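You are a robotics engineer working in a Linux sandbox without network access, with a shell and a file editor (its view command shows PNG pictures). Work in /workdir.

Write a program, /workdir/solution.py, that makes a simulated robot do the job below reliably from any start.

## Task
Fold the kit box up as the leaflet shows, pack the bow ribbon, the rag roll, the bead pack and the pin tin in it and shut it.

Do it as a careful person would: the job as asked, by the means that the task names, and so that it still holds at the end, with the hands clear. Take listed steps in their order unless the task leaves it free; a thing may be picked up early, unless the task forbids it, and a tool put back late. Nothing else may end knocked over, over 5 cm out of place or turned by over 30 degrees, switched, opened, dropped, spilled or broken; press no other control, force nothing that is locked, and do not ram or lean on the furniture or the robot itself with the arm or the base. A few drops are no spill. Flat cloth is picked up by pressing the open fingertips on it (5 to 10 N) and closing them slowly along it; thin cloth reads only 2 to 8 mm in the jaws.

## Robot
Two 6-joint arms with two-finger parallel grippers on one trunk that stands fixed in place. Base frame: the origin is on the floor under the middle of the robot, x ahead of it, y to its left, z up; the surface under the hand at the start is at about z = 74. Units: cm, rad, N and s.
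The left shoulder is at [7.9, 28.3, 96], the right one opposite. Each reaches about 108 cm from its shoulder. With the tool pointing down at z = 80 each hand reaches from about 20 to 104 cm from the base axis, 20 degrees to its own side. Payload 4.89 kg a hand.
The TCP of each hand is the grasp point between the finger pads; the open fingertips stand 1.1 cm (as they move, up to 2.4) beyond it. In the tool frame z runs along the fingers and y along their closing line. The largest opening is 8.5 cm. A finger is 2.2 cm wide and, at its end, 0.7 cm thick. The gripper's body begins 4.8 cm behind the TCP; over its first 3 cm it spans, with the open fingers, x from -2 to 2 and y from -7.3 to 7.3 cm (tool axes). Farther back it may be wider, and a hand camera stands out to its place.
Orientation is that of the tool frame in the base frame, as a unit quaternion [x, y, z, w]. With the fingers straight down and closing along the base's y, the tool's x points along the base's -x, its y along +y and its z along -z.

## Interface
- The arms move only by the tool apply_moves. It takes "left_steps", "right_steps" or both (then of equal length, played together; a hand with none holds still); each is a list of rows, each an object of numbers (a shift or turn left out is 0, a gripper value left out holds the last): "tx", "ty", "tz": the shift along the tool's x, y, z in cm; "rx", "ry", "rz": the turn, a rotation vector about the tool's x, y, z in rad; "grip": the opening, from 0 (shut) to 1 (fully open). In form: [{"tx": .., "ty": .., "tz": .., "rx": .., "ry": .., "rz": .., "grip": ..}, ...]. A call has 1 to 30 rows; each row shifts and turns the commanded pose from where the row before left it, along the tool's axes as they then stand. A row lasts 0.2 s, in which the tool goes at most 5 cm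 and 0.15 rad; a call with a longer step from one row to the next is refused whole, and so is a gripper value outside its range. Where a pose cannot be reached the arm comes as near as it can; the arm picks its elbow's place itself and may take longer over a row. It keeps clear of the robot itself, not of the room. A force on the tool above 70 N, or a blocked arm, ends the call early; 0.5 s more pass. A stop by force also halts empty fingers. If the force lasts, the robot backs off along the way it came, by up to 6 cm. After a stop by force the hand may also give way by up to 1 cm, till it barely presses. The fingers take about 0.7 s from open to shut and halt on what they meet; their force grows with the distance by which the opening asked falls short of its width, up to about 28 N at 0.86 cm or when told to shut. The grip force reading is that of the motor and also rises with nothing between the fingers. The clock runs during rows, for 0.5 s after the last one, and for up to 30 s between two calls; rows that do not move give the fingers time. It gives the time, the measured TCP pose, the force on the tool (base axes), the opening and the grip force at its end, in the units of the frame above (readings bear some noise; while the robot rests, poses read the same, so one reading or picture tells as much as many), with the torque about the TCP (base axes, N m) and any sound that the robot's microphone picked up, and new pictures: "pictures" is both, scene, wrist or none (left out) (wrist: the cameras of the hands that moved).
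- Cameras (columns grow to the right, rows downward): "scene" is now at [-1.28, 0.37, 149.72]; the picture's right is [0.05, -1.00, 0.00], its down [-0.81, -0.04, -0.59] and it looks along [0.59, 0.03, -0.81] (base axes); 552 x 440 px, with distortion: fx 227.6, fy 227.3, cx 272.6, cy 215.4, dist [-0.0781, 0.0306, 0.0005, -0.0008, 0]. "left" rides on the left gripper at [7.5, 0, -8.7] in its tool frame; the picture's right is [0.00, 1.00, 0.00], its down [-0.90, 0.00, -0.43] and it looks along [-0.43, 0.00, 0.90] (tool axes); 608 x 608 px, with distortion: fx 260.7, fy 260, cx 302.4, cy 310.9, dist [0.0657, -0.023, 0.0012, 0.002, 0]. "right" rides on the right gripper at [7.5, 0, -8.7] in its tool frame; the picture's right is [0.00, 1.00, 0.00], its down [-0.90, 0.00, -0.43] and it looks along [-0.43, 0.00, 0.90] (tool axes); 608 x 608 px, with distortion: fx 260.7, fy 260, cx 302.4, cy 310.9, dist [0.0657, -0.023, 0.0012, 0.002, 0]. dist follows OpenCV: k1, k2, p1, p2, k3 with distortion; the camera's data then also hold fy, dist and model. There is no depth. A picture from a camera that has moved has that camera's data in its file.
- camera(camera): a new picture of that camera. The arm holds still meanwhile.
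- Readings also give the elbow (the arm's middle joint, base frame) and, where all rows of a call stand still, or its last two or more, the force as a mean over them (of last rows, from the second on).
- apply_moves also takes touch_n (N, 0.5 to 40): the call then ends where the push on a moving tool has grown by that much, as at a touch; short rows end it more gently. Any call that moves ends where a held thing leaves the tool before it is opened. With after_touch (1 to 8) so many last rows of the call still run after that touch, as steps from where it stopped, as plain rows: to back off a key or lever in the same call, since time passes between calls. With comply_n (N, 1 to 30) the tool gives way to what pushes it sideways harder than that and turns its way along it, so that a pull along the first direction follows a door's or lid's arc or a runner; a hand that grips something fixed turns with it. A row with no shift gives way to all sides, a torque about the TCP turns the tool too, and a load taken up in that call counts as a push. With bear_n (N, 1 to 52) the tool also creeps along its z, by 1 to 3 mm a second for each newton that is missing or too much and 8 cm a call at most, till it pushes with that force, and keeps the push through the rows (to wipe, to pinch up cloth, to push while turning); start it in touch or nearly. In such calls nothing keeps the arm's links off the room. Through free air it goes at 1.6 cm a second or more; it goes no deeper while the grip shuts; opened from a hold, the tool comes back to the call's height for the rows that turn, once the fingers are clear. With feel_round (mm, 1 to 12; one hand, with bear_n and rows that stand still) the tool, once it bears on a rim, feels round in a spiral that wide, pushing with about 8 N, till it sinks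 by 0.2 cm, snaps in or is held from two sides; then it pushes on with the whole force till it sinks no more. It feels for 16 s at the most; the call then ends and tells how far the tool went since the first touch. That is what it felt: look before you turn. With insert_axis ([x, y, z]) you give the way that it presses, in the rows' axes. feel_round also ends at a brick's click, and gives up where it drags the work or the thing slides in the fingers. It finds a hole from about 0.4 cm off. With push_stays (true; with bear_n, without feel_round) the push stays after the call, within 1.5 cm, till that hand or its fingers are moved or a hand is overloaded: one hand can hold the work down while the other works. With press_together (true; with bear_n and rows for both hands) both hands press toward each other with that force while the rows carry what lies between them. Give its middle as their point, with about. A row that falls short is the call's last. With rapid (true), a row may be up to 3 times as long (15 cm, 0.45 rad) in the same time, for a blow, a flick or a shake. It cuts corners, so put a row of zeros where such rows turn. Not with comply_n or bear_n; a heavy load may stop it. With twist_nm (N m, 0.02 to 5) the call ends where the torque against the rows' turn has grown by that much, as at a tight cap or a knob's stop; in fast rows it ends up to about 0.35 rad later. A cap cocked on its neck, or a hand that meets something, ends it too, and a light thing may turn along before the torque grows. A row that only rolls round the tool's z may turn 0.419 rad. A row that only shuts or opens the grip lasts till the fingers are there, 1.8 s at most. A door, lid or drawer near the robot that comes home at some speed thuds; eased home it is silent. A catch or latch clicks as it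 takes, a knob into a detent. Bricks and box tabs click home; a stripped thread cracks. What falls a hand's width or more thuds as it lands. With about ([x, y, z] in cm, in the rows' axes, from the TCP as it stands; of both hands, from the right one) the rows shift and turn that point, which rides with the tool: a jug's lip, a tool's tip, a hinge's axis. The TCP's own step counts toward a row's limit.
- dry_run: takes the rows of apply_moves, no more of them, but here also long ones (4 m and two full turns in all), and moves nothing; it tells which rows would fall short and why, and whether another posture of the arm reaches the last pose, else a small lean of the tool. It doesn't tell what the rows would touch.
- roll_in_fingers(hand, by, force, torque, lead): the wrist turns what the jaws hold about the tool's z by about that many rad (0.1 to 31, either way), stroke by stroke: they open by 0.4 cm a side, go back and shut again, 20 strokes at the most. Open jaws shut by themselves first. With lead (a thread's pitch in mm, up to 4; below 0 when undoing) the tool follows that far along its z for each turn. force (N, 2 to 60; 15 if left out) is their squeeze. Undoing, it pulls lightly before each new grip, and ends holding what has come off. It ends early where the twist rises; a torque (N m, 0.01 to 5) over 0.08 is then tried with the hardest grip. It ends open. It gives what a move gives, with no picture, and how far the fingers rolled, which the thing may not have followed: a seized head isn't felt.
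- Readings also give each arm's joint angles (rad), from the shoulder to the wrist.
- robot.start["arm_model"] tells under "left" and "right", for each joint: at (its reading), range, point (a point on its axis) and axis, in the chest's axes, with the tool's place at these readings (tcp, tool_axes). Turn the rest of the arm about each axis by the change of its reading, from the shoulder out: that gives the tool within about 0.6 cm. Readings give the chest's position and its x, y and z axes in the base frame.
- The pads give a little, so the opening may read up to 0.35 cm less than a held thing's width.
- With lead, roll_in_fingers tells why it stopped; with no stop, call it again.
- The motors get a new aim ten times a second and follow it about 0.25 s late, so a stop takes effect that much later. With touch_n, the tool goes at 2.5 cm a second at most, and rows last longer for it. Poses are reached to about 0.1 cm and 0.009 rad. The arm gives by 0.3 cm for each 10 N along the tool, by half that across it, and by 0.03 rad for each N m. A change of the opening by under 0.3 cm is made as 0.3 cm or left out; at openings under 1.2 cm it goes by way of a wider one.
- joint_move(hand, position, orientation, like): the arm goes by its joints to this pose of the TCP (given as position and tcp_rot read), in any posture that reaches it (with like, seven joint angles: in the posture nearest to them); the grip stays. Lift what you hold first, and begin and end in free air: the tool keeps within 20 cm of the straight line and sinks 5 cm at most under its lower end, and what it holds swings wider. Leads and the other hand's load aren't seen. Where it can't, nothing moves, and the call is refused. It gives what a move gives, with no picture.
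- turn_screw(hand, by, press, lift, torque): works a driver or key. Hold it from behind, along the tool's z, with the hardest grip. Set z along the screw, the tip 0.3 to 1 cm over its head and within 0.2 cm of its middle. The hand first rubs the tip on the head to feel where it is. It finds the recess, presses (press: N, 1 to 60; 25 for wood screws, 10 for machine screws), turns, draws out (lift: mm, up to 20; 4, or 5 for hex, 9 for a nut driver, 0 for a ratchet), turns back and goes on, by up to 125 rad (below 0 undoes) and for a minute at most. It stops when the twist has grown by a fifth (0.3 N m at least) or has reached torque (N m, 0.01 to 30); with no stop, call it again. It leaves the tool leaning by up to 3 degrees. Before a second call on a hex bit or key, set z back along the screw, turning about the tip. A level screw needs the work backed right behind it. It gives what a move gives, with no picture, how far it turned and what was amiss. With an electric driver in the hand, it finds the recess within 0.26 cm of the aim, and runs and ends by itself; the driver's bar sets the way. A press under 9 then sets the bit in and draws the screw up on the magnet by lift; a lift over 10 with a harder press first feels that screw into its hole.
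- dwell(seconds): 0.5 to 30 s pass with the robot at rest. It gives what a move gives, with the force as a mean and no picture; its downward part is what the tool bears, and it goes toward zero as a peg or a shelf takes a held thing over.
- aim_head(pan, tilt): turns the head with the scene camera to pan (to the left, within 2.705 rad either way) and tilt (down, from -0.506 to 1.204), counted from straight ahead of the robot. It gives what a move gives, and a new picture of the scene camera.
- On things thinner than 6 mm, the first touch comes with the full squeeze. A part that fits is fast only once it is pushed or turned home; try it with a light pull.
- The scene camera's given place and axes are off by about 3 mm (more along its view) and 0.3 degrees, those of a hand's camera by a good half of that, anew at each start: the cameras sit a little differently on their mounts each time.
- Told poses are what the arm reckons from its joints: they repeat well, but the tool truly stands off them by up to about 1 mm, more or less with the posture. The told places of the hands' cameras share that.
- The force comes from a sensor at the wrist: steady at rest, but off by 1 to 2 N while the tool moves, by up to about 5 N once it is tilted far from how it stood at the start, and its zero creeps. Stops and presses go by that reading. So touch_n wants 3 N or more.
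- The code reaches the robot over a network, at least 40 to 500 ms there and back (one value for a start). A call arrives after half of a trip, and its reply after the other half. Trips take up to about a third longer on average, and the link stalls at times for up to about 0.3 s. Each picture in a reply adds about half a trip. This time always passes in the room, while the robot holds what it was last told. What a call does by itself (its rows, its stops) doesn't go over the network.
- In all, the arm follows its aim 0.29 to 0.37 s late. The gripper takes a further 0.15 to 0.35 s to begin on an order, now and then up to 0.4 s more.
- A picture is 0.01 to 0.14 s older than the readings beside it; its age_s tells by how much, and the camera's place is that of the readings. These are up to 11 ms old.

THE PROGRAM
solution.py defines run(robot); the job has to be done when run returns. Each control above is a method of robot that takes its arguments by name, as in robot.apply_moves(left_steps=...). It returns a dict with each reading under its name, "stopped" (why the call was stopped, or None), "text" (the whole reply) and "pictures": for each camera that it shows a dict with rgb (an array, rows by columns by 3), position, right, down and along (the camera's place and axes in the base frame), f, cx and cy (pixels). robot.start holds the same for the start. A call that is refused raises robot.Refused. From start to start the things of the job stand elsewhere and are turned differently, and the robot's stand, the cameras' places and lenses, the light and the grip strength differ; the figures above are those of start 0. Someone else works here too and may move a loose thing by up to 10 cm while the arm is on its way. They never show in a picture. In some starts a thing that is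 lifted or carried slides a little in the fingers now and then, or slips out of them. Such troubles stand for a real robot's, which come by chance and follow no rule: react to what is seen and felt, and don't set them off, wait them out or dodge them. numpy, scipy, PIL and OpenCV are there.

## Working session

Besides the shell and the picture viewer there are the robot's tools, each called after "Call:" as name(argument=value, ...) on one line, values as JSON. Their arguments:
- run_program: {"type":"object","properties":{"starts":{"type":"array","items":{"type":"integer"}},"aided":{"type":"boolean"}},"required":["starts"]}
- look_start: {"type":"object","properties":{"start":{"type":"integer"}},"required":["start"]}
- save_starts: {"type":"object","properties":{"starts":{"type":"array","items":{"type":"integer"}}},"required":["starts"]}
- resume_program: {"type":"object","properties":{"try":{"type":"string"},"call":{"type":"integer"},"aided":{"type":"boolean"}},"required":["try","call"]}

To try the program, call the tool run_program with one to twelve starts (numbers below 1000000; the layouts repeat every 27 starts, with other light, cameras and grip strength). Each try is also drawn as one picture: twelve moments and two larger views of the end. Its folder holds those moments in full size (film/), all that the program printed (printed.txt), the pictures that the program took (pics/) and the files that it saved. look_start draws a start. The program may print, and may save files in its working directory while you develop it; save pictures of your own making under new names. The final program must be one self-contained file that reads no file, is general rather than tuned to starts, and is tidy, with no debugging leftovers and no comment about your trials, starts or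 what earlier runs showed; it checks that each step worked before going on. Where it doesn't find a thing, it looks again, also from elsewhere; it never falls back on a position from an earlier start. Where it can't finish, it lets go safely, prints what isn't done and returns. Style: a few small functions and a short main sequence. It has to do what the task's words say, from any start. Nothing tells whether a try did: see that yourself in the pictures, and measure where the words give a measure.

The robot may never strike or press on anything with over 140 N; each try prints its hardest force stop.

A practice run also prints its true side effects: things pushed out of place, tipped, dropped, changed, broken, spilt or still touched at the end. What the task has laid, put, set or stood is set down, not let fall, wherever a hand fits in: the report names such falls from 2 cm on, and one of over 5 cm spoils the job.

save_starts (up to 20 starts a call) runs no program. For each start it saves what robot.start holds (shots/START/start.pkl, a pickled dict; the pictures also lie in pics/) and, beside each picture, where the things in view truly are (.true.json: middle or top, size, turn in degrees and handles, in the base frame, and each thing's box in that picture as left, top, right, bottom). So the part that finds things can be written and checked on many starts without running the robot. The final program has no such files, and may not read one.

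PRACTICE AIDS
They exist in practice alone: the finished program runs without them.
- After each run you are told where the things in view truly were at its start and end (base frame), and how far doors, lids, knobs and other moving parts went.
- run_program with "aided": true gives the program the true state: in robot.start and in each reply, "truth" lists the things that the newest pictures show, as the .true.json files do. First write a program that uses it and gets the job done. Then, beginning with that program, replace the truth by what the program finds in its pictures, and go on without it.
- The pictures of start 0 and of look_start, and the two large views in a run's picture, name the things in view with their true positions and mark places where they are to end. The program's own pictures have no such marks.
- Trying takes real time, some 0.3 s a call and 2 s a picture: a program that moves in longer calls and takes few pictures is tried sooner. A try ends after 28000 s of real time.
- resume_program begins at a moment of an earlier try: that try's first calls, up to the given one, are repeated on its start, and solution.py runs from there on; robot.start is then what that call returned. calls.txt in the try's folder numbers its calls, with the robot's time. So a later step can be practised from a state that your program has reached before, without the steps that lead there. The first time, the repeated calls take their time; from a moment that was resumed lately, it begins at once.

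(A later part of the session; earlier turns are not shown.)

```bash
cd /workdir && cat src/a_geom.py src/b_see.py
```

```text
"""Fold the kit box, pack the four goods and shut the lid.

Card springs back, so each panel is bent past its place.  After every move the box is measured
again, by fitting a hinged model of it to the edges in the hands' pictures.  Units: cm, degrees, N.
"""
import itertools
import re
from collections import namedtuple

import cv2
import numpy as np
from scipy import ndimage
from scipy.linalg import block_diag
from scipy.spatial import ConvexHull, cKDTree
from scipy.spatial.distance import cdist
from scipy.spatial.transform import Rotation

X, Y, Z = np.eye(3)
TABLE = 74.0
NOTHING = np.zeros((1, 3)) - 99
SIDE = {'left': 1, 'right': -1}
OTHER = {'left': 'right', 'right': 'left'}


class Failed(Exception):
    """A step cannot be done."""


# ---------------------------------------------------------------- geometry
# A place is (origin, yaw).  A pose is (point between the fingertips, tool axes, opening).

def sin(a):
    return np.sin(np.radians(a))


def cos(a):
    return np.cos(np.radians(a))


def norm(v):
    return np.linalg.norm(v, axis=-1)


def unit(v):
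    return v / np.maximum(norm(v), 1e-9)[..., None]


def rot(axis, angle):
    x, y, z = axis
    k = np.array([[0, -z, y], [z, 0, -x], [-y, x, 0]])
    return np.eye(3) + sin(angle) * k + (1 - cos(angle)) * k @ k


def heading(angle):
    return cos(angle) * X + sin(angle) * Y


def placed(points, place):
    return points @ rot(Z, place[1]).T + place[0]


def unplaced(points, place):
    return (points - place[0]) @ rot(Z, place[1])


def inverse(place):
    return unplaced(np.zeros(3), place), -place[1]


def carried(poses, R, t):
    return [(R @ tip + t, R @ axes, gap) for tip, axes, gap in poses]


def posed(poses, place):
    return carried(poses, rot(Z, place[1]), place[0])


def upright(x):
    """Tool axes with the fingers down and the camera toward x."""
    return np.column_stack([x, (x[1], -x[0], 0), -Z])


def tip_length(gap):
    """How far the fingertips stand beyond the TCP."""
    return 0.96 * np.sqrt(5.715 ** 2 - (gap / 2 - 0.49) ** 2) - 3.042


def shifted(pose, by):
    return pose[0] + by, pose[1], pose[2]


def raised(pose, by):
    return shifted(pose, by * Z)


def backed(pose, by):
    return shifted(pose, -by * pose[1][:, 2])


def gaping(pose, gap):
    return pose[0], pose[1], gap


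def turned(pose, point, axis, angle):
    R = rot(axis, angle)
    return point + R @ (pose[0] - point), R @ pose[1], pose[2]


def stack(poses):
    return tuple(np.array(part, float) for part in zip(*poses))


def between(keys, n):
    """n even steps from each key to the next, without the first key."""
    keys = np.array(keys, float)
    return [state for a, b in zip(keys, keys[1:]) for state in np.linspace(a, b, n + 1)[1:]]


def rectangle(x0, x1, y0, y1, z=0.0):
    return np.array([[x0, y0, z], [x1, y0, z], [x1, y1, z], [x0, y1, z]], float)


def trace(outline, step):
    """Points along a closed outline, with its direction at each."""
    points, ways = [], []
    for a, b in zip(outline, np.roll(outline, -1, 0)):
        n = max(1, round(norm(b - a) / step))
        points += [a + (b - a) * (i + 0.5) / n for i in range(n)]
        ways += [unit(b - a)] * n
    return np.array(points), np.array(ways)


def sheet(outline, step=0.8):
    """Points all over a convex outline."""
    middle, rim = outline.mean(0), np.r_[outline, trace(outline, step)[0]]
    return np.concatenate([middle + k * (rim - middle) for k in (1, 0.75, 0.5, 0.25)])


def depth_inside(outline, points):
    """How far points lie within a convex outline, seen from above."""
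    sides = ConvexHull(outline[:, :2]).equations
    return -(points[..., :2] @ sides[:, :2].T + sides[:, 2]).max(-1)


# ---------------------------------------------------------------- the arms

# Spheres of the hand: x, y, z in the tool's axes, radius, and how y follows the opening.
FINGER = [(0, 0.3, 1.3, 0.8, 0.5), (0, 0.5, -0.3, 1.0, 0.5), (0, 1.3, -2.6, 1.5, 0.47),
          (0, 3.2, -4.6, 1.6, 0.33), (0, 5.0, -6.5, 1.6, 0.14), (0, 2.2, -9.0, 2.5, 0.25)]
HAND = np.array([(x, s * y, z, r, s * k) for x, y, z, r, k in FINGER for s in (1, -1)]
                + [(0, 0, -6.8, 2.4, 0), (8.5, 0, -10.2, 2.2, 0), (5.3, 0, -11.7, 1.4, 0), (-3.8, 0, -10.4, 2.4, 0)]
                + [(0, 0, z, 4.1, 0) for z in (-13, -16.5, -20, -24, -28)])
RADII = np.r_[HAND[:, 3], 4.3, 5.0, 4.3, 4.3, 4.3, 5.0, [4.6] * 8, [6.2] * 9]
TIPS, WRIST, UPPER_ARM = slice(0, 4), slice(0, 23), slice(38, None)
STAND = np.array([(16, y, z) for y in range(-58, 59, 2) for z in (72, 76, 80)]
                 + [(-8, 0, z) + r * heading(a) for a in range(0, 360, 30)
                    for z, r in [(z, 5) for z in range(84, 140, 4)] + [(142, 10), (148, 10)]], float)


def shoulder(hand):
    return np.array([6.0, 42.0 * SIDE[hand], 96.0])


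def wrist_axes(hand, tip, z, gap):
    """Wrist centre, normal of the arm's plane and axis of the fifth joint."""
    w = tip - (24.2 + tip_length(gap))[:, None] * z
    v = w - shoulder(hand)
    a = np.arctan2(v[:, 1], v[:, 0]) + np.arcsin(np.clip(13.4 * SIDE[hand] / norm(v[:, :2]), -1, 1))
    n = np.column_stack([-np.sin(a), np.cos(a), 0 * a])
    return w, n, unit(np.cross(z, n))


def wrist_roll(hand, tip, R, gap):
    e = wrist_axes(hand, tip, R[:, :, 2], gap)[2]
    return np.arctan2((e * R[:, :, 1]).sum(1), -(e * R[:, :, 0]).sum(1))


def arm_spheres(hand, poses):
    """Sphere centres from the fingertips to the shoulder, and the room left in the joints."""
    tip, R, gap = stack(poses)
    z, home = R[:, :, 2], shoulder(hand)
    local = np.repeat(HAND[None, :, :3], len(tip), 0)
    local[:, :, 1] += gap[:, None] * HAND[:, 4]
    local[:, :, 2] -= np.where(HAND[:, 2] > -5, 2.4, tip_length(gap)[:, None])
    w, n, e = wrist_axes(hand, tip, z, gap)
    inward = -SIDE[hand] * n
    wrist = w - 10 * e - 12.7 * inward
    v = wrist - 0.7 * inward - home
    far = norm(v)
    along = np.clip((far ** 2 + 42.5 ** 2 - 39.2 ** 2) / (2 * far), -42.5, 42.5)
    elbow = home + unit(v) * along[:, None] + np.cross(unit(v), n) * np.sqrt(42.5 ** 2 - along ** 2)[:, None]
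    links = [w - 6.5 * e, w - 13 * e] + [wrist + k * inward for k in (10, 5.5, 1, -3)]
    links += [wrist + (elbow - wrist) * t for t in np.linspace(0.12, 0.88, 8)]
    links += [elbow, elbow + 7 * inward] + [elbow + (home - elbow) * t + 13.8 * inward for t in np.linspace(0, 1, 6)]
    centres = np.concatenate([tip[:, None] + local @ R.transpose(0, 2, 1), np.stack(links + [home + 0 * w], 1)], 1)
    own = norm(centres[:, WRIST, None] - centres[:, None, UPPER_ARM]) - RADII[WRIST, None] - RADII[UPPER_ARM]
    return centres, np.min([81.0 - far, far - 17, norm((w - home)[:, :2]) - 20, own.min((1, 2)) - 1,
                            20 * (2.98 - np.abs(wrist_roll(hand, tip, R, gap))), 20 * (0.9 - np.abs((z * n).sum(1)))], 0)


def apart(a, b):
    """For each pose of one arm, its least distance from all poses of the other."""
    gaps = cdist(a.reshape(-1, 3), b.reshape(-1, 3)) - np.tile(RADII, len(a))[:, None] - np.tile(RADII, len(b))
    return gaps.reshape(len(a), -1).min(1)


def blend(hand, a, b):
    """Poses after a up to b, swinging round the shoulder and rolling the wrist the way that its joint allows."""
    tip, R, gap = stack([a, b])
    roll, v = wrist_roll(hand, tip, R, gap), tip - shoulder(hand)
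    swing = np.degrees(np.arctan2(v[:, 1], v[:, 0]))
    ends = [np.r_[s, f, p @ rot(Z, s), axes[:, 2] @ rot(Z, s)] for s, f, p, axes in zip(swing, roll, v, R)]
    turn = abs(roll[1] - roll[0]) + np.radians(abs(swing[1] - swing[0])) + norm(R[1, :, 2] - R[0, :, 2])
    states = np.array(between(ends, 1 + int(max(norm(tip[1] - tip[0]) / 3, turn / 0.12))))
    tips, z = (np.array([rot(Z, s[0]) @ s[k:k + 3] for s in states]) for k in (2, 5))
    tips, z, gaps = tips + shoulder(hand), unit(z), np.full(len(z), gap[1])
    back = -wrist_axes(hand, tips, z, gaps)[2]
    x = np.cos(states[:, 1:2]) * back + np.sin(states[:, 1:2]) * np.cross(z, back)
    return list(zip(tips, np.stack([x, np.cross(z, x), z], 2), gaps))[:-1] + [b]


# ---------------------------------------------------------------- the box
# Box frame: z up from the table, y toward the lid, the origin under the middle of the base.

Panel = namedtuple('Panel', 'parent crease way outline')


def box_panels():
    """Each panel of the flat blank, with a point on its crease and the way that leads from it."""
    def strip(half, y0, y1):
        return [(-half, y0), (-half, y1), (half, y1), (half, y0)]
    panels = {'base': (None, (0, 0), Y, strip(10.15, -9.16, 9.16)),
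              'front': ('base', (0, -9.16), -Y, strip(10.3, -9.16, -14.46)),
              'top': ('front', (0, -14.46), -Y, strip(9.85, -14.46, -15.14)),
              'inner': ('top', (0, -15.14), -Y, [(-9.85, -15.14), (-9.6, -20.3), (9.6, -20.3), (9.85, -15.14)]),
              'back': ('base', (0, 9.16), Y, strip(10.15, 9.16, 14.45)),
              'lid': ('back', (0, 14.45), Y, strip(9.7, 14.45, 31.75)),
              'flap': ('lid', (0, 31.75), Y, [(-9.3, 31.75), (-8.05, 36.25), (8.05, 36.25), (9.3, 31.75)])}
    wing = [(9.7, 14.9), (11.45, 15.85), (12.9, 17.55), (14.2, 20.1), (14.2, 29.35), (9.7, 31.15)]
    ear = [(10.45, 8.82), (10.45, 14.8), (14.3, 14.8), (15.3, 12.85), (15.3, 8.82)]
    side = [(10.15, -8.82), (15.5, -8.82), (15.5, 8.82), (10.15, 8.82)]
    for name, s in (('left', -1), ('right', 1)):
        panels[name + ' side'] = ('base', (10.15 * s, 0), s * X, np.multiply(side, (s, 1)))
        panels[name + ' wing'] = ('lid', (9.7 * s, 24.5), s * X, np.multiply(wing, (s, 1)))
        for end, t in (('front', -1), ('back', 1)):
            panels[f'{name} {end} ear'] = (name + ' side', (12.9 * s, 8.82 * t), t * Y, np.multiply(ear, (s, t)))
    return {name: Panel(parent, np.r_[crease, 0.15], way, np.c_[outline, np.full(len(outline), 0.15)])
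            for name, (parent, crease, way, outline) in panels.items()}


PANELS = box_panels()
SHEETS = {name: sheet(panel.outline) for name, panel in PANELS.items()}
SIDES, WINGS = ('left side', 'right side'), ('left wing', 'right wing')
EARS = ('left front ear', 'right front ear', 'left back ear', 'right back ear')
ROLL, LID = ('front', 'top', 'inner'), ('back', 'lid', 'flap') + WINGS


def family(name):
    """A panel and all that hang on it."""
    return [name] + [n for child, panel in PANELS.items() if panel.parent == name for n in family(child)]


def folded(name, angles):
    """Turn and shift that take a panel from the flat blank to its place in the box frame."""
    parent, crease, way, _ = PANELS[name]
    if parent is None:
        return np.eye(3), np.zeros(3)
    R, t = folded(parent, angles)
    turn = rot((way[1], -way[0], 0), angles[name])
    return R @ turn, R @ (crease - turn @ crease) + t


def on_panel(name, angles, points):
    R, t = folded(name, angles)
    return points @ R.T + t


def card_points(angles, names=PANELS):
    return np.concatenate([on_panel(name, angles, SHEETS[name]) for name in names])


# ---------------------------------------------------------------- pictures

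GRID = np.stack(np.meshgrid(np.arange(0., 140), np.arange(-130., 80), TABLE, indexing='ij'), -1)[:, :, 0]


class View:
    """A picture with its camera and the arms' spheres, which hide parts of it."""

    def __init__(self, name, picture, arms, mount):
        self.name, self.lens, self.arms = name, picture, arms
        self.colour = cv2.GaussianBlur(np.log(picture['rgb'].astype(np.float32) + 12), (0, 0), 0.8)
        self.remount(mount)

    def remount(self, mount):
        """mount is how the camera truly sits off its told place: a shift and a turn in its own axes."""
        axes = np.array([self.lens[key] for key in ('right', 'down', 'along')], float)
        self.eye = self.lens['position'] + mount[:3] @ axes
        self.axes = Rotation.from_rotvec(mount[3:], degrees=True).as_matrix().T @ axes

    def project(self, points):
        d = (points - self.eye) @ self.axes.T
        x, y = np.moveaxis(d[..., :2] / np.maximum(d[..., 2:], 0.1), -1, 0)
        k1, k2, p1, p2, k3 = self.lens['dist']
        r2 = np.minimum(x * x + y * y, 2.8)
        g = 1 + r2 * (k1 + r2 * (k2 + r2 * k3))
        return np.stack([self.lens['f'] * (x * g + 2 * p1 * x * y + p2 * (r2 + 2 * x * x)) + self.lens['cx'],
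                         self.lens['fy'] * (y * g + p1 * (r2 + 2 * y * y) + 2 * p2 * x * y) + self.lens['cy']], -1)

    def read(self, pixels):
        """Logarithms of red, green and blue at an array of rows of pixels."""
        return cv2.remap(self.colour, pixels.astype(np.float32), None, cv2.INTER_LINEAR, borderMode=cv2.BORDER_REPLICATE)

    def shows(self, points):
        pixels, rays, spheres = self.project(points), points - self.eye, self.arms - self.eye
        inside = np.all((pixels > 6) & (pixels < np.array(self.colour.shape[1::-1]) - 6), -1)
        along, far2 = unit(rays) @ spheres.T, (spheres ** 2).sum(1)
        size = np.tile(RADII, 2) * 1.15 + 0.3
        hit = (along > size) & (along < np.linalg.norm(rays, axis=-1)[..., None]) & (far2 - along ** 2 < size ** 2)
        return inside & (rays @ self.axes[2] > 1) & ~hit.any(-1)


def edges(view, points, ways, reach):
    """Edges that cross the normals of lines at points, within reach pixels.

    Gives their offsets and strengths, and by how many pixels each line moves for a cm along x, y and z.
    """
    pixels = view.project(points)
    slopes = (view.project(points[:, None] + 0.01 * np.eye(3)) - pixels[:, None]) / 0.01
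    along = unit(np.einsum('ni,nij->nj', ways, slopes))
    normals, steps = along[:, ::-1] * [1, -1], np.arange(-reach - 2, reach + 3)
    lines = pixels[:, None] + steps[:, None] * normals[:, None]
    colour = sum(view.read(lines + k * along[:, None]) for k in (-3, -1.5, 0, 1.5, 3)) / 5
    rise = norm(colour[:, 2:] - colour[:, :-2]) / 2
    before, at, after = rise[:, :-2], rise[:, 1:-1], rise[:, 2:]
    peak = (at >= before) & (at > after)
    offsets = steps[2:-2] + peak * (after - before) / (2 * np.maximum(2 * at - before - after, 1e-6))
    return offsets, peak * at ** 2 / (at ** 2 + 0.05 ** 2), np.einsum('nij,nj->ni', slopes, normals)


def nearest(offsets, strengths, spread):
    """For each line, the weight and offset of the edge that suits it best."""
    weights = strengths * np.exp(-(offsets / spread) ** 2 / 2)
    return weights.max(1), offsets[np.arange(len(offsets)), weights.argmax(1)]


def surfaces(views):
    """Maps of the table's plane: where it looks like the table, like paper and like card or wood."""
    votes, counts = 0, 0
    for view in views:
        colour = view.read(view.project(GRID))
        seen = view.shows(GRID) & (colour.max(2) > 4.1) & (np.linalg.norm(GRID - view.eye, axis=2) < 3 * (view.eye[2] - TABLE))
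        if seen.sum() > 500:
            warmth = colour[..., 0] - colour[..., 2]
            warmth -= np.percentile(warmth[seen], 8)
            votes += seen * np.array([warmth < 0.13, (warmth > 0.15) & (warmth < 0.38), warmth > 0.4])
            counts += seen
    return votes / np.maximum(counts, 1)


def filled(outlines, place, shape=GRID.shape[:2], corner=GRID[0, 0]):
    """Map of the cells that outlines cover at a place (origin, yaw)."""
    mask = np.zeros(shape, np.float32)
    for outline in outlines:
        cv2.fillPoly(mask, [np.int32(16 * (placed(outline, place) - corner)[:, 1::-1])], 1, shift=4)
    return mask


def match(thing, inside, around, outside):
    """Score and place where one map is high within the inside outlines, and another in the outside ones round them."""
    best = (-np.inf,)
    for yaw in range(-180, 180, 3):
        core, halo = (filled(outlines, (0, yaw), (81, 81), -40) for outlines in (inside, outside))
        halo *= 1 - core
        score = sum(cv2.filter2D(image, -1, mask / mask.sum() / 2, borderType=cv2.BORDER_CONSTANT)
                    for image, mask in ((thing, core), (around, halo)))
        at = np.unravel_index(score.argmax(), score.shape)
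        best = max(best, (score[at], (GRID[at], yaw)), key=lambda item: item[0])
    return best


BLANK = [panel[3] for panel in PANELS.values()]
BOARD = rectangle(-5.5, 5.5, -17, 17)


def find_things(views):
    """The least score, the places of the blank, the board and the leaflet's foot, and the table's outline."""
    table, paper, card = surfaces(views).astype(np.float32)
    a, blank = match(card - table, BLANK, table - card, [outline + 3 * heading(way) for outline in BLANK for way in range(0, 360, 45)])
    b, board = match(card + paper - table, [BOARD * 0.95], table - card - paper, [rectangle(-8, 8, -19.5, 19.5)])
    known = ndimage.binary_dilation(filled(BLANK, blank) + filled([BOARD], board), iterations=2)
    parts = ndimage.label(ndimage.binary_opening(table > 0.6, np.ones((3, 3))) | known)[0]
    top = (parts == np.bincount(parts[known]).argmax()) & (table > 0.6)
    outline = GRID[top][ConvexHull(GRID[top][:, :2]).vertices]
    free = known | (filled([outline], (0, 0)) == 0)
    c, leaflet = match(np.where(free, -1, card + paper - table), [rectangle(-20, 20, 0.5, 5)], table - card - paper, [rectangle(-24, 24, -3, 1.5)])
    return min(a + 0.2, b + 0.1, c), blank, board, leaflet, outline


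# Width, length and height of the goods; all but the bead pack are round.
GOODS = {'bow ribbon': (5.4, 5.4, 2.5), 'rag roll': (5.2, 5.2, 2.6), 'bead pack': (4.4, 6.0, 2.4), 'pin tin': (5.0, 5.0, 2.2)}


def good_outline(name):
    width, length, height = GOODS[name]
    if width != length:
        return rectangle(-width / 2, width / 2, -length / 2, length / 2, height)
    return np.array([width / 2 * heading(a) + height * Z for a in range(0, 360, 15)])


def good_points(name, place):
    top = sheet(good_outline(name))
    return placed(np.r_[top, top * [1, 1, 0.4]], place)


def leaflet_points(place):
    return placed(np.array([(x, 9.65 + s * 10.2 * (1 - z / 28), z) for x in np.linspace(-21.5, 21.5, 36)
                            for z in np.linspace(0, 27, 24) for s in (1, -1)]), place)
```

```bash
cd /workdir && cat src/c_rig.py src/d_fit.py src/d_look.py
```

```text
# ---------------------------------------------------------------- moving and planning

Option = namedtuple('Option', 'cost poses data', defaults=[None])
Rated = namedtuple('Rated', 'score room spheres option')
Choice = namedtuple('Choice', 'score room hand job other')


class Task:
    """The ways to do a step: options for one hand, and maybe pins for the other, all in the box frame.

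    The touched panels are no obstacles, the resting ones need the table under them, and tips holds the
    box's own turn and shift at each pose.
    """

    def __init__(self, angles, jobs, pins=(), touched=(), held=(), resting=(), hands=tuple(SIDE), tips=()):
        self.jobs, self.pins, self.hands, self.tips = jobs, pins, hands, tips
        self.resting = None if resting is None else np.concatenate([PANELS[name].outline for name in ('base', *resting)])
        self.card, self.untouched = (standing(card_points(angles, [n for n in PANELS if n not in skip]), tips)
                                     for skip in (held, touched))


def standing(points, all_of_them=False):
    return cKDTree(np.r_[NOTHING, points if all_of_them else points[points[:, 2] > 0.8]])


def parking(hand, swing):
    way = heading(swing * SIDE[hand])
    return shoulder(hand) + 44 * way + 9 * Z, upright(-way), 8.5


class Cell:
    """The robot with its commanded poses, and what is known of the box and the things round it."""

    def __init__(self, robot):
        self.robot, self.reply = robot, robot.start
        self.aim = {hand: self.measured(hand) for hand in SIDE}
        self.mounts, self.trust = {camera: np.zeros(6) for camera in ('scene', *SIDE)}, np.eye(12) / 0.18 ** 2
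        self.place, self.board, self.angles = (TABLE * Z, 0.0), None, dict.fromkeys(PANELS, 0.0)
        self.table, self.fixtures, self.things = rectangle(-200, 200, -200, 200), cKDTree(STAND), {}

    def measured(self, hand):
        R = Rotation.from_quat(self.reply[hand + '_tcp_rot']).as_matrix()
        gap = float(np.clip(self.reply[hand + '_finger_gap'], 0, 8.5))
        return self.reply[hand + '_position'] + tip_length(gap) * R[:, 2], R, gap

    def force(self, hand):
        return np.array(self.reply[hand + '_wrist_force'], float)

    def avoid(self, **things):
        """Note the points of things that the arms keep clear of."""
        self.things.update(things)
        self.fixtures = cKDTree(np.concatenate([STAND, *self.things.values()]))

    def view(self, camera):
        self.reply = {**self.reply, **self.robot.camera(camera=camera)}
        return self.shown(camera)

    def shown(self, camera):
        arms = np.concatenate([arm_spheres(hand, [self.measured(hand)])[0][0] for hand in SIDE])
        return View(camera, self.reply['pictures'][camera], arms, self.mounts[camera])

    def wait(self, seconds):
        self.reply = self.robot.dwell(seconds=seconds)

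    def rows(self, hand, poses, step):
        """Rows for apply_moves, each with the number of the pose that it leads to."""
        for k, ((tip0, R0, gap0), (tip1, R1, gap1)) in enumerate(zip([self.aim[hand]] + poses, poses)):
            shift = tip1 - tip_length(gap1) * R1[:, 2] - tip0 + tip_length(gap0) * R0[:, 2]
            turn = Rotation.from_matrix(R0.T @ R1).as_rotvec()
            n = 1 + int(max(norm(shift) / step, norm(turn) / 0.145))
            for i in range(n):
                axes = R0 @ Rotation.from_rotvec(turn * i / n).as_matrix()
                values = np.r_[axes.T @ shift / n, turn / n, gap1 / 8.5]
                yield k, dict(zip(('tx', 'ty', 'tz', 'rx', 'ry', 'rz', 'grip'), map(float, values)))

    def move(self, hand, poses, step=4.5, holding=False, **options):
        """Go through poses of the base frame; tells whether the last one was reached."""
        numbers, rows = zip(*self.rows(hand, poses, step))
        for i in range(0, len(rows), 30):
            self.reply = self.robot.apply_moves(**{hand + '_steps': list(rows[i:i + 30])}, **options)
            done = not self.reply['stopped'] and 'out of reach' not in self.reply['text']
            if not done:
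                break
        if done and 'bear_n' not in options:
            self.aim[hand] = poses[-1]
            return True
        tip, R, gap = self.measured(hand)
        self.aim[hand] = tip + (tip_length(poses[-1][2]) - tip_length(gap)) * R[:, 2], R, poses[-1][2]
        lost = re.search(r'row (\d+).*left the tool', self.reply['text'])
        if lost and not holding:
            return self.move(hand, poses[numbers[min(i + int(lost[1]), len(rows) - 1)]:], step, **options)
        return done

    def work(self, hand, poses, step=4.5, **options):
        """Go through poses of the box frame; tells whether the last one was reached."""
        return self.move(hand, posed(poses, self.place), step, **options)

    def room(self, hand, poses, place, card, tips=(), load=0.0):
        """Spheres of the arm at poses of the base frame, and at each pose its least margin."""
        spheres, joints = arm_spheres(hand, poses)
        local = unplaced(spheres, place)
        for k, (R, t) in enumerate(tips):
            local[k::len(tips)] = (local[k::len(tips)] - t) @ R
        sizes = RADII.copy()
        sizes[TIPS] += load - 1
        things = self.fixtures.query(spheres, distance_upper_bound=9)[0] - sizes
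        walls = card.query(local, distance_upper_bound=7.5)[0] - sizes
        table = (spheres[..., 2] - sizes - TABLE)[:, TIPS.stop:]
        return spheres, np.min([joints, things.min(1), 3 * walls.min(1), 3 * table.min(1)], 0)

    def route(self, hand, goal, load=0.0):
        """Poses that lead through free air to a pose of the base frame, or None."""
        start, card = self.aim[hand], standing(card_points(self.angles))
        other = arm_spheres(OTHER[hand], [self.aim[OTHER[hand]]])[0]
        dice, best = np.random.default_rng(0), (-0.7, None)
        for attempt in range(250):
            stops = [start, goal]
            if attempt:
                direct, spread = [start] + blend(hand, start, goal), 3 + attempt / 12
                at = np.sort(dice.choice([0, 0, 0.25, 0.5, 0.75, 1, 1], dice.integers(1, 3)))
                lift = spread * dice.uniform(-0.3, 1.3) * Z
                stops[1:1] = [shifted(direct[round(t * (len(direct) - 1))], lift + dice.normal(0, spread / 2, 3) * [1, 1, 0])
                              for t in at]
            path = [pose for a, b in zip(stops, stops[1:]) for pose in blend(hand, a, b) + [b]]
            spheres, room = self.room(hand, [start] + path, self.place, card, load=load)
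            room = np.minimum(room, apart(spheres, other) - 1)
            gone = np.r_[0, np.cumsum(norm(np.diff(spheres, axis=0)).max(1))]
            wanted = np.min([room[0] + gone / 8, room[-1] + (gone[-1] - gone) / 8, 0 * gone + 2], 0)
            best = max(best, ((room - wanted).min(), path), key=lambda item: item[0])
            if best[0] > -0.15:
                break
        blocked = apart(arm_spheres(hand, [goal])[0], other)[0] < 0.5
        return None if blocked else best[1]

    def travel(self, hand, goal):
        """Go through free air to a pose of the base frame; the other arm makes way if it has to."""
        path = self.route(hand, goal)
        for swing in (25, 55, 85, 115):
            if path is None:
                aside = self.route(OTHER[hand], parking(OTHER[hand], swing))
                path = aside and self.move(OTHER[hand], aside) and self.route(hand, goal) or None
        if path is None or not self.move(hand, path + [goal] * 2):
            raise Failed(f'the {hand} arm finds no free way')

    def ranked(self, hand, options, place, card, tips):
        poses = posed([pose for option in options for pose in option.poses], place)
        spheres, room = self.room(hand, poses, place, card, tips)
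        wraps = np.abs(np.diff(wrist_roll(hand, *stack(poses)).reshape(len(options), -1))).max(1, initial=0) > np.pi
        rooms = room.reshape(len(options), -1).min(1) - 9 * wraps
        rated = [Rated(min(room, 2.5) - option.cost, room, s, option)
                 for option, s, room in zip(options, np.split(spheres, len(options)), rooms) if room > -1]
        return sorted(rated, key=lambda item: -item.score)

    def idle(self, hand, place, n):
        """Options for a hand with nothing to do: stay, or swing aside."""
        poses = [self.aim[hand]] + [parking(hand, swing) for swing in (25, 55, 85, 115)]
        return [Option(0.05 * k, posed([pose], inverse(place)) * n) for k, pose in enumerate(poses)]

    def choose(self, task, place):
        """The hand, its job and the other hand's part with the most room all round."""
        best = Choice(-9, -9, None, None, None)
        support = 9 if task.resting is None else depth_inside(self.table, placed(task.resting, place)).min() + 1
        for hand in task.hands if support > -1 else ():
            jobs = self.ranked(hand, task.jobs, place, task.untouched, task.tips)
            others = jobs and self.ranked(OTHER[hand], task.pins or self.idle(OTHER[hand], place, len(task.tips) or 1),
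                                          place, task.card, task.tips)
            for job, other in itertools.product(jobs[:30], others[:200]):
                room, cost = min(job.room, other.room, support, 2.5), job.option.cost + other.option.cost
                if room - cost > best.score:
                    room = min(room, apart(job.spheres, other.spheres).min() - (1 if task.pins else 3))
                    best = max(best, Choice(room - cost, room, hand, job.option, other.option), key=lambda item: item.score)
        return best

    def bring(self, choice):
        """Take both hands to the first poses of their parts."""
        if choice.room < -0.3:
            raise Failed('there is no room for the hands')
        for hand, option in [(OTHER[choice.hand], choice.other), (choice.hand, choice.job)] * 2:
            goal = posed(option.poses[:1], self.place)[0]
            if norm(goal[0] - self.aim[hand][0]) + np.abs(goal[1] - self.aim[hand][1]).max() + abs(goal[2] - self.aim[hand][2]) > 0.01:
                self.travel(hand, goal)

    def better_place(self, tasks):
        """The room, less the way's cost, at the best place for the tasks to which the box can be slid; and that place, or None."""
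        card, (origin, yaw) = card_points(self.angles)[::3], self.place

        def free(step):
            places = [(origin + t * step * [1, 1, 0], yaw + t * step[2]) for t in np.linspace(1, 0, 8)]
            gaps = [self.fixtures.query(placed(card, place), distance_upper_bound=3)[0].min() for place in places]
            return (gaps[0] > 1.5 and min(gaps) > min(gaps[-1], 1.5) - 0.3
                    and depth_inside(self.table, placed(PANELS['base'].outline, places[0])).min() > 1)
        turns = range(-48, 49, 6) if max(self.angles[name] for name in SIDES) > 70 else [0]
        steps = np.array(list(itertools.product(range(-24, 25, 2), range(-24, 25, 2), turns)), float)
        costs = norm(steps * [1, 1, 0.3]) / 15
        best = min(self.choose(task, self.place).room for task in tasks) + 0.3, None
        for cost, step in sorted(zip(costs, steps), key=lambda item: item[0]):
            if 1.5 - cost < best[0]:
                break
            if free(step):
                place, score = (origin + step * [1, 1, 0], yaw + step[2]), 1.5 - cost
                for task in tasks:
                    score = min(score, self.choose(task, place).room - cost) if score > best[0] else score
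                best = max(best, (score, place), key=lambda item: item[0])
        return best


# ---------------------------------------------------------------- measuring the box

def flat_lines(name):
    """Points on both rims of a panel's cut edges, each with its direction and the normals of the faces that meet there."""
    points, ways = trace(PANELS[name].outline, 0.8)
    out = np.cross(ways, Z)
    out *= np.sign(((points - points.mean(0)) * out).sum(1, keepdims=True))
    creases = [panel for key, panel in PANELS.items() if name in (key, panel.parent)]
    cut = np.all([np.abs((points - panel.crease) @ panel.way) > 0.05 for panel in creases], 0) & (name != 'base')
    return np.concatenate([np.stack([points + 0.15 * face, ways, out, face + 0 * out], 1)[cut] for face in (Z, -Z)])


def crease_lines(name, angle):
    """The like for the outside and the inside of a well bent crease, in the axes of the flat parent."""
    _, crease, way, outline = PANELS[name]
    points, _ = trace(outline, 0.8)
    points = points[(np.abs((points - crease) @ way) < 0.05) & (angle > 30)]
    axis = np.cross(way, Z)
    face, inward = rot(axis, angle) @ Z, rot(axis, angle / 2) @ Z
    lines = [(-0.17 * inward, axis, -Z, -face), (0.15 / max(cos(angle / 2), 0.5) * inward, axis, 0 * Z, 0 * Z)]
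    return np.concatenate([points[:, None] * [[1], [0], [0], [0]] + line for line in lines])


HINGES = list(PANELS)[1:]
CUTS = {name: flat_lines(name) for name in PANELS}
HULLS = {name: ConvexHull(panel.outline[:, :2]).equations for name, panel in PANELS.items()}
MOVES = np.array([[name in family(hinge) for hinge in HINGES] for name in PANELS])


def sighted(views, place, angles, names):
    """For each view, the points of the named panels' edges that it should show, their directions and panels."""
    frames = {name: folded(name, angles) for name in PANELS}
    parts = [(name, name, CUTS[name]) for name in names]
    parts += [(PANELS[name].parent, name, crease_lines(name, angles[name])) for name in names if name != 'base']
    lines = np.concatenate([flat @ frames[owner][0].T for owner, _, flat in parts])
    points = lines[:, 0] + np.concatenate([frames[owner][1] + 0 * flat[:, 0] for owner, _, flat in parts])
    owners, mates = (np.concatenate([[list(PANELS).index(part[k])] * len(part[2]) for part in parts]).astype(int) for k in (0, 1))
    inside = norm(lines[:, 2]) == 0
    for view in views:
        eye = unplaced(view.eye, place)
        rays = unit(eye - points)
        seen = (np.einsum('nij,nj->ni', lines[:, 2:], rays).max(1) > 0.1) | inside
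        seen &= np.abs((rays * lines[:, 1]).sum(1)) < 0.95
        for k, (name, (R, t)) in enumerate(frames.items()):
            start, way = (points - t) @ R - 0.15 * Z, rays @ R
            far = -start[:, 2] / np.where(np.abs(way[:, 2]) < 1e-6, 1e-6, way[:, 2])
            within = ((start + far[:, None] * way)[:, :2] @ HULLS[name][:, :2].T + HULLS[name][:, 2]).max(1) < 0.2
            seen &= ~(within & (far > 0) & (inside | (owners != k) & (mates != k)))
        seen[seen] = view.shows(placed(points[seen], place))
        if seen.any():
            yield view, placed(points[seen], place), lines[seen, 1] @ rot(Z, place[1]).T, owners[seen]


def support(views, place, angles, names, spread):
    """For each point of the panels' edges in sight, how well the pictures bear it out."""
    return np.concatenate([[]] + [nearest(*edges(view, points, ways, 4)[:2], spread)[0]
                                  for view, points, ways, _ in sighted(views, place, angles, names)])


def turn_rates(points, slopes, centre, axis):
    """Pixels that lines move for each degree of a turn about an axis."""
    return np.radians(np.cross(points - centre, slopes) @ axis)


def shift_search(views, place, angles, names):
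    """The score and place, within 2.4 cm and 5 degrees, that put the panels' edges best onto those seen."""
    steps = np.array(list(itertools.product(*[np.linspace(-size, size, 17) for size in (2.4, 2.4, 5)])), np.float32)
    scores = -norm(steps * [1, 1, 0.4])
    for view, points, ways, _ in sighted(views, place, angles, names):
        points, ways = points[::3], ways[::3]
        _, strengths, slopes = edges(view, points, ways, 45)
        table = np.max([np.roll(strengths, k, 1) * np.exp(-k * k / 10) for k in range(-5, 6)], 0) - 0.4
        rates = np.c_[slopes[:, :2], turn_rates(points, slopes, place[0], Z)].astype(np.float32)
        scores += np.take_along_axis(table, np.clip(rates @ steps.T + 45.5, 0, 90).astype(int), 1).sum(0)
    best = steps[scores.argmax()]
    return scores.max(), (place[0] + best * [1, 1, 0], place[1] + best[2])


def hinge_search(views, place, angles, name):
    """The angles with that bend of one crease which suits the pictures best."""
    names = family(name)
    step, best = 1.5 if 'lid' in names else 3, (-np.inf, angles)
    for angle in np.arange(-30 if name in EARS else -3, 100 if name in ROLL + LID[:2] else 125, step):
        trial = {**angles, name: angle}
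        if name == 'inner':
            trial['top'] = angle
        if name == 'back' and angles['lid'] > 5:
            trial['lid'] += angles['back'] - angle
        score = (support(views, place, trial, names, 2) - 0.45).sum() - abs(angle - angles[name]) / 15
        best = max(best, (score, trial), key=lambda item: item[0])
    return best[1]


def refine(cell, views, place, angles, doubt):
    """Fit the place, the angles and the cameras' mounts; doubt is how far each may be from what was thought."""
    now = np.r_[place[0][:2], place[1], [angles[name] for name in HINGES], cell.mounts['left'], cell.mounts['right']]
    thought, prior = now.copy(), block_diag(np.diag(1 / np.square(doubt)), cell.trust)
    for spread in (3, 2.2, 1.6, 1.3, 1.1, 1.1):
        normal, pull = prior.copy(), prior @ (thought - now)
        for view, points, ways, owners in sighted(views, place, angles, PANELS):
            offsets, strengths, slopes = edges(view, points, ways, 7)
            weights, misses = nearest(offsets, strengths, spread)
            rates = np.zeros((len(points), len(now)))
            rates[:, :3] = np.c_[slopes[:, :2], turn_rates(points, slopes, place[0], Z)]
            for k, name in enumerate(HINGES):
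                parent, crease, way, _ = PANELS[name]
                centre, end = placed(on_panel(parent, angles, np.array([crease, crease + np.cross(way, Z)])), place)
                rates[:, 3 + k] = MOVES[owners, k] * turn_rates(points, slopes, centre, end - centre)
            at = len(doubt) + 6 * list(SIDE).index(view.name)
            rates[:, at:at + 6] = -np.c_[slopes @ view.axes.T, turn_rates(points, slopes, view.eye, view.axes.T)]
            normal += rates.T @ (rates * weights[:, None]) / 40
            pull += rates.T @ (misses * weights) / 40
        now += np.linalg.solve(normal, pull)
        place, angles = (np.r_[now[:2], TABLE], now[2]), {**angles, **dict(zip(HINGES, now[3:]))}
        mounts = dict(zip(SIDE, now[-12:].reshape(2, 6)))
        for view in views:
            view.remount(mounts[view.name])
    return place, angles, mounts, np.linalg.inv(normal)


def fit(cell, views, expected, starts):
    """The mean support of the edges, and the box's place, angles, the mounts and their covariance."""
    moved = [name for hinge in expected for name in family(hinge)]
    steady = [name for name in PANELS if name not in moved]
    place = max((shift_search(views, start, cell.angles, steady) for start in starts), key=lambda item: item[0])[1]
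    doubt, fits = [1, 1, 2] + [8 if name in moved else 3 for name in HINGES], []
    for share in (1, 0.4)[:len(expected) or 1]:
        angles = {**cell.angles, **{name: share * angle for name, angle in expected.items()}}
        for name in [name for name in expected if name != 'top'] * min(len(expected), 2):
            angles = hinge_search(views, place, angles, name)
        for name in [name for name in moved if name in EARS and name not in expected]:
            angles = hinge_search(views, place, angles, name)
        found = refine(cell, views, place, angles, doubt)
        weights = support(views, *found[:2], PANELS, 1.5)
        fits.append(((weights - 0.45).sum(), weights.sum() / (len(weights) + 20), found))
    return max(fits, key=lambda item: item[0])[1:]


# ---------------------------------------------------------------- looking

def sight(target, way, slant, roll, far):
    """A pose from which the hand's camera sees a point clear of the fingers."""
    R = rot(Z, way) @ rot(Y, slant) @ upright(heading(roll)) @ rot(Y, 8.5)
    eye = target + far * (sin(slant) * heading(way) + cos(slant) * Z)
    return eye - R @ [7.5, 0, -8.7 - tip_length(8.5)], R, 8.5


def view_from(cell, hand, target, way, far=30, slants=(30, 15)):
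    """A picture of a point of the box frame, taken as nearly from that way as an arm allows."""
    now, jobs = cell.aim[hand][1][:, 0] @ rot(Z, cell.place[1]), []
    for turn, slant, roll in itertools.product((0, 30, -30, 60, -60, 90, -90, 180), slants, range(0, 360, 45)):
        pose = sight(np.array(target, float), way + turn, slant, roll, far)
        jobs.append(Option(abs(turn) / 60 + abs(slant - slants[0]) / 20 + norm(pose[1][:, 0] - now) / 3, [pose]))
    for hands in ((hand,), tuple(SIDE)):
        choice = cell.choose(Task(cell.angles, jobs, hands=hands, resting=None), cell.place)
        if choice.room > 1:
            break
    cell.bring(choice)
    return cell.view(choice.hand)


def look(cell, hand, **expected):
    """Measure the box from two sides; the named panels may have turned to anywhere round the expected angle."""
    cell.angles.update(expected)
    name = next(iter(expected), 'base')
    target = on_panel(name, cell.angles, PANELS[name].outline.mean(0))
    way = np.degrees(np.arctan2(PANELS[name].way[1], PANELS[name].way[0]))
    views = []
    for attempt in range(3):
        for turn in (0, 180):
            views.append(view_from(cell, hand, target if attempt == 0 else 5 * Y, way + turn + 60 * attempt, 30 + 4 * attempt))
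        if measure(cell, views, expected):
            return
    raise Failed('the box is not to be seen as it should be')


def note_things(cell, views):
    """Find the blank, the board, the leaflet and the table; tells whether all were clearly seen."""
    score, cell.place, cell.board, leaflet, cell.table = find_things(views)
    cell.avoid(board=placed(sheet(BOARD + 0.9 * Z), cell.board), leaflet=leaflet_points(leaflet),
               goods=placed(sheet(rectangle(-3, 3, -15.5, 15.5, 3.4)), cell.board))
    return score > 0.7


def survey(cell):
    """Find everything on the table, then measure the blank and how the hands' cameras sit."""
    views, (pan, _) = [cell.shown(camera) for camera in cell.mounts], cell.reply['head pan, tilt']
    for hand in SIDE:
        cell.move(hand, [raised(cell.aim[hand], max(0, TABLE + 31 - cell.aim[hand][0][2]))])
    for swing, turn in ((55, 0), (25, -0.4), (0, 0.4)):
        for hand in SIDE:
            cell.travel(hand, parking(hand, swing))
        cell.reply = cell.robot.aim_head(pan=pan + turn, tilt=0.85)
        views += [cell.view(camera) for camera in (cell.mounts if turn else ['scene'])]
        if note_things(cell, views):
            break
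    else:
        raise Failed('the blank, the goods board or the leaflet is not to be seen')
    near = [view_from(cell, hand, (0, y, 0), way, 34, (20, 35, 50)) for hand in SIDE for y, way in ((-4, 0), (-10, 270), (14, 180))]
    note_things(cell, views + near)
    if not measure(cell, near, {}, calibrate=True):
        look(cell, 'right')


def approach(cell, task, *later):
    """Bring the hands to a task, after sliding the box to where it and the later ones have room."""
    for _ in range(5):
        make_room(cell, task, *later)
        choice = cell.choose(task, cell.place)
        cell.bring(choice)
        if unmoved(cell, choice.hand):
            return choice
        look(cell, choice.hand)
    raise Failed('the box does not stay in its place')


def make_room(cell, *tasks):
    for _ in range(4):
        if min(cell.choose(task, cell.place).room for task in tasks) > 0.3:
            return
        goal = cell.better_place(tasks)[1]
        if goal is None:
            return
        slide(cell, goal)


def slide(cell, goal):
    """Slide the box to a place by a standing side wall; the flat blank goes with open fingertips on its base."""
    shift, turn = unplaced(goal[0], cell.place), goal[1] - cell.place[1]
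    walls = [name for name in SIDES if cell.angles[name] > 70]
    grips = [carried([(PANELS[name].crease + 3 * PANELS[name].way + y * Y,
                       np.column_stack([s * Y, np.cross(s * Y, PANELS[name].way), -PANELS[name].way]), 0.0)], *folded(name, cell.angles))[0]
             for name in walls for y in (0, 4, -4) for s in (1, -1)]
    if not walls:
        grips = [(0.3 * Z + 2.5 * heading(a), upright(heading(b)), 8.0) for a in range(0, 360, 90) for b in range(0, 360, 30)]
        shift = shift + 0.6 * unit(shift)
    way, jobs = [(t * shift, t * turn) for t in np.linspace(0, 1, 12)], []
    for grip in grips:
        path, gap = [posed([grip], place)[0] for place in way], max(grip[2], 3)
        jobs.append(Option(0, [raised(gaping(grip, gap), 7), grip, path[-1], raised(gaping(path[-1], gap), 7)], path))
    tips = [(rot(Z, yaw), origin) for origin, yaw in (way[0], way[0], way[-1], way[-1])]
    choice = cell.choose(Task(cell.angles, jobs, touched=('base', *walls), resting=None, tips=tips), cell.place)
    cell.bring(choice)
    hand, (_, (above, grip, end, clear), path) = choice.hand, choice.job
    if unmoved(cell, hand):
        if walls:
            cell.work(hand, [gaping(grip, 3)] + [grip] * 6 + path + [end] + [gaping(end, 3)] * 5, step=1.2)
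        else:
            cell.work(hand, [raised(grip, 1.5), grip], step=2)
            cell.work(hand, [grip] * 5 + path, step=1.2, bear_n=14)
        cell.work(hand, [clear], step=2)
        cell.place = goal
    look(cell, hand)
```

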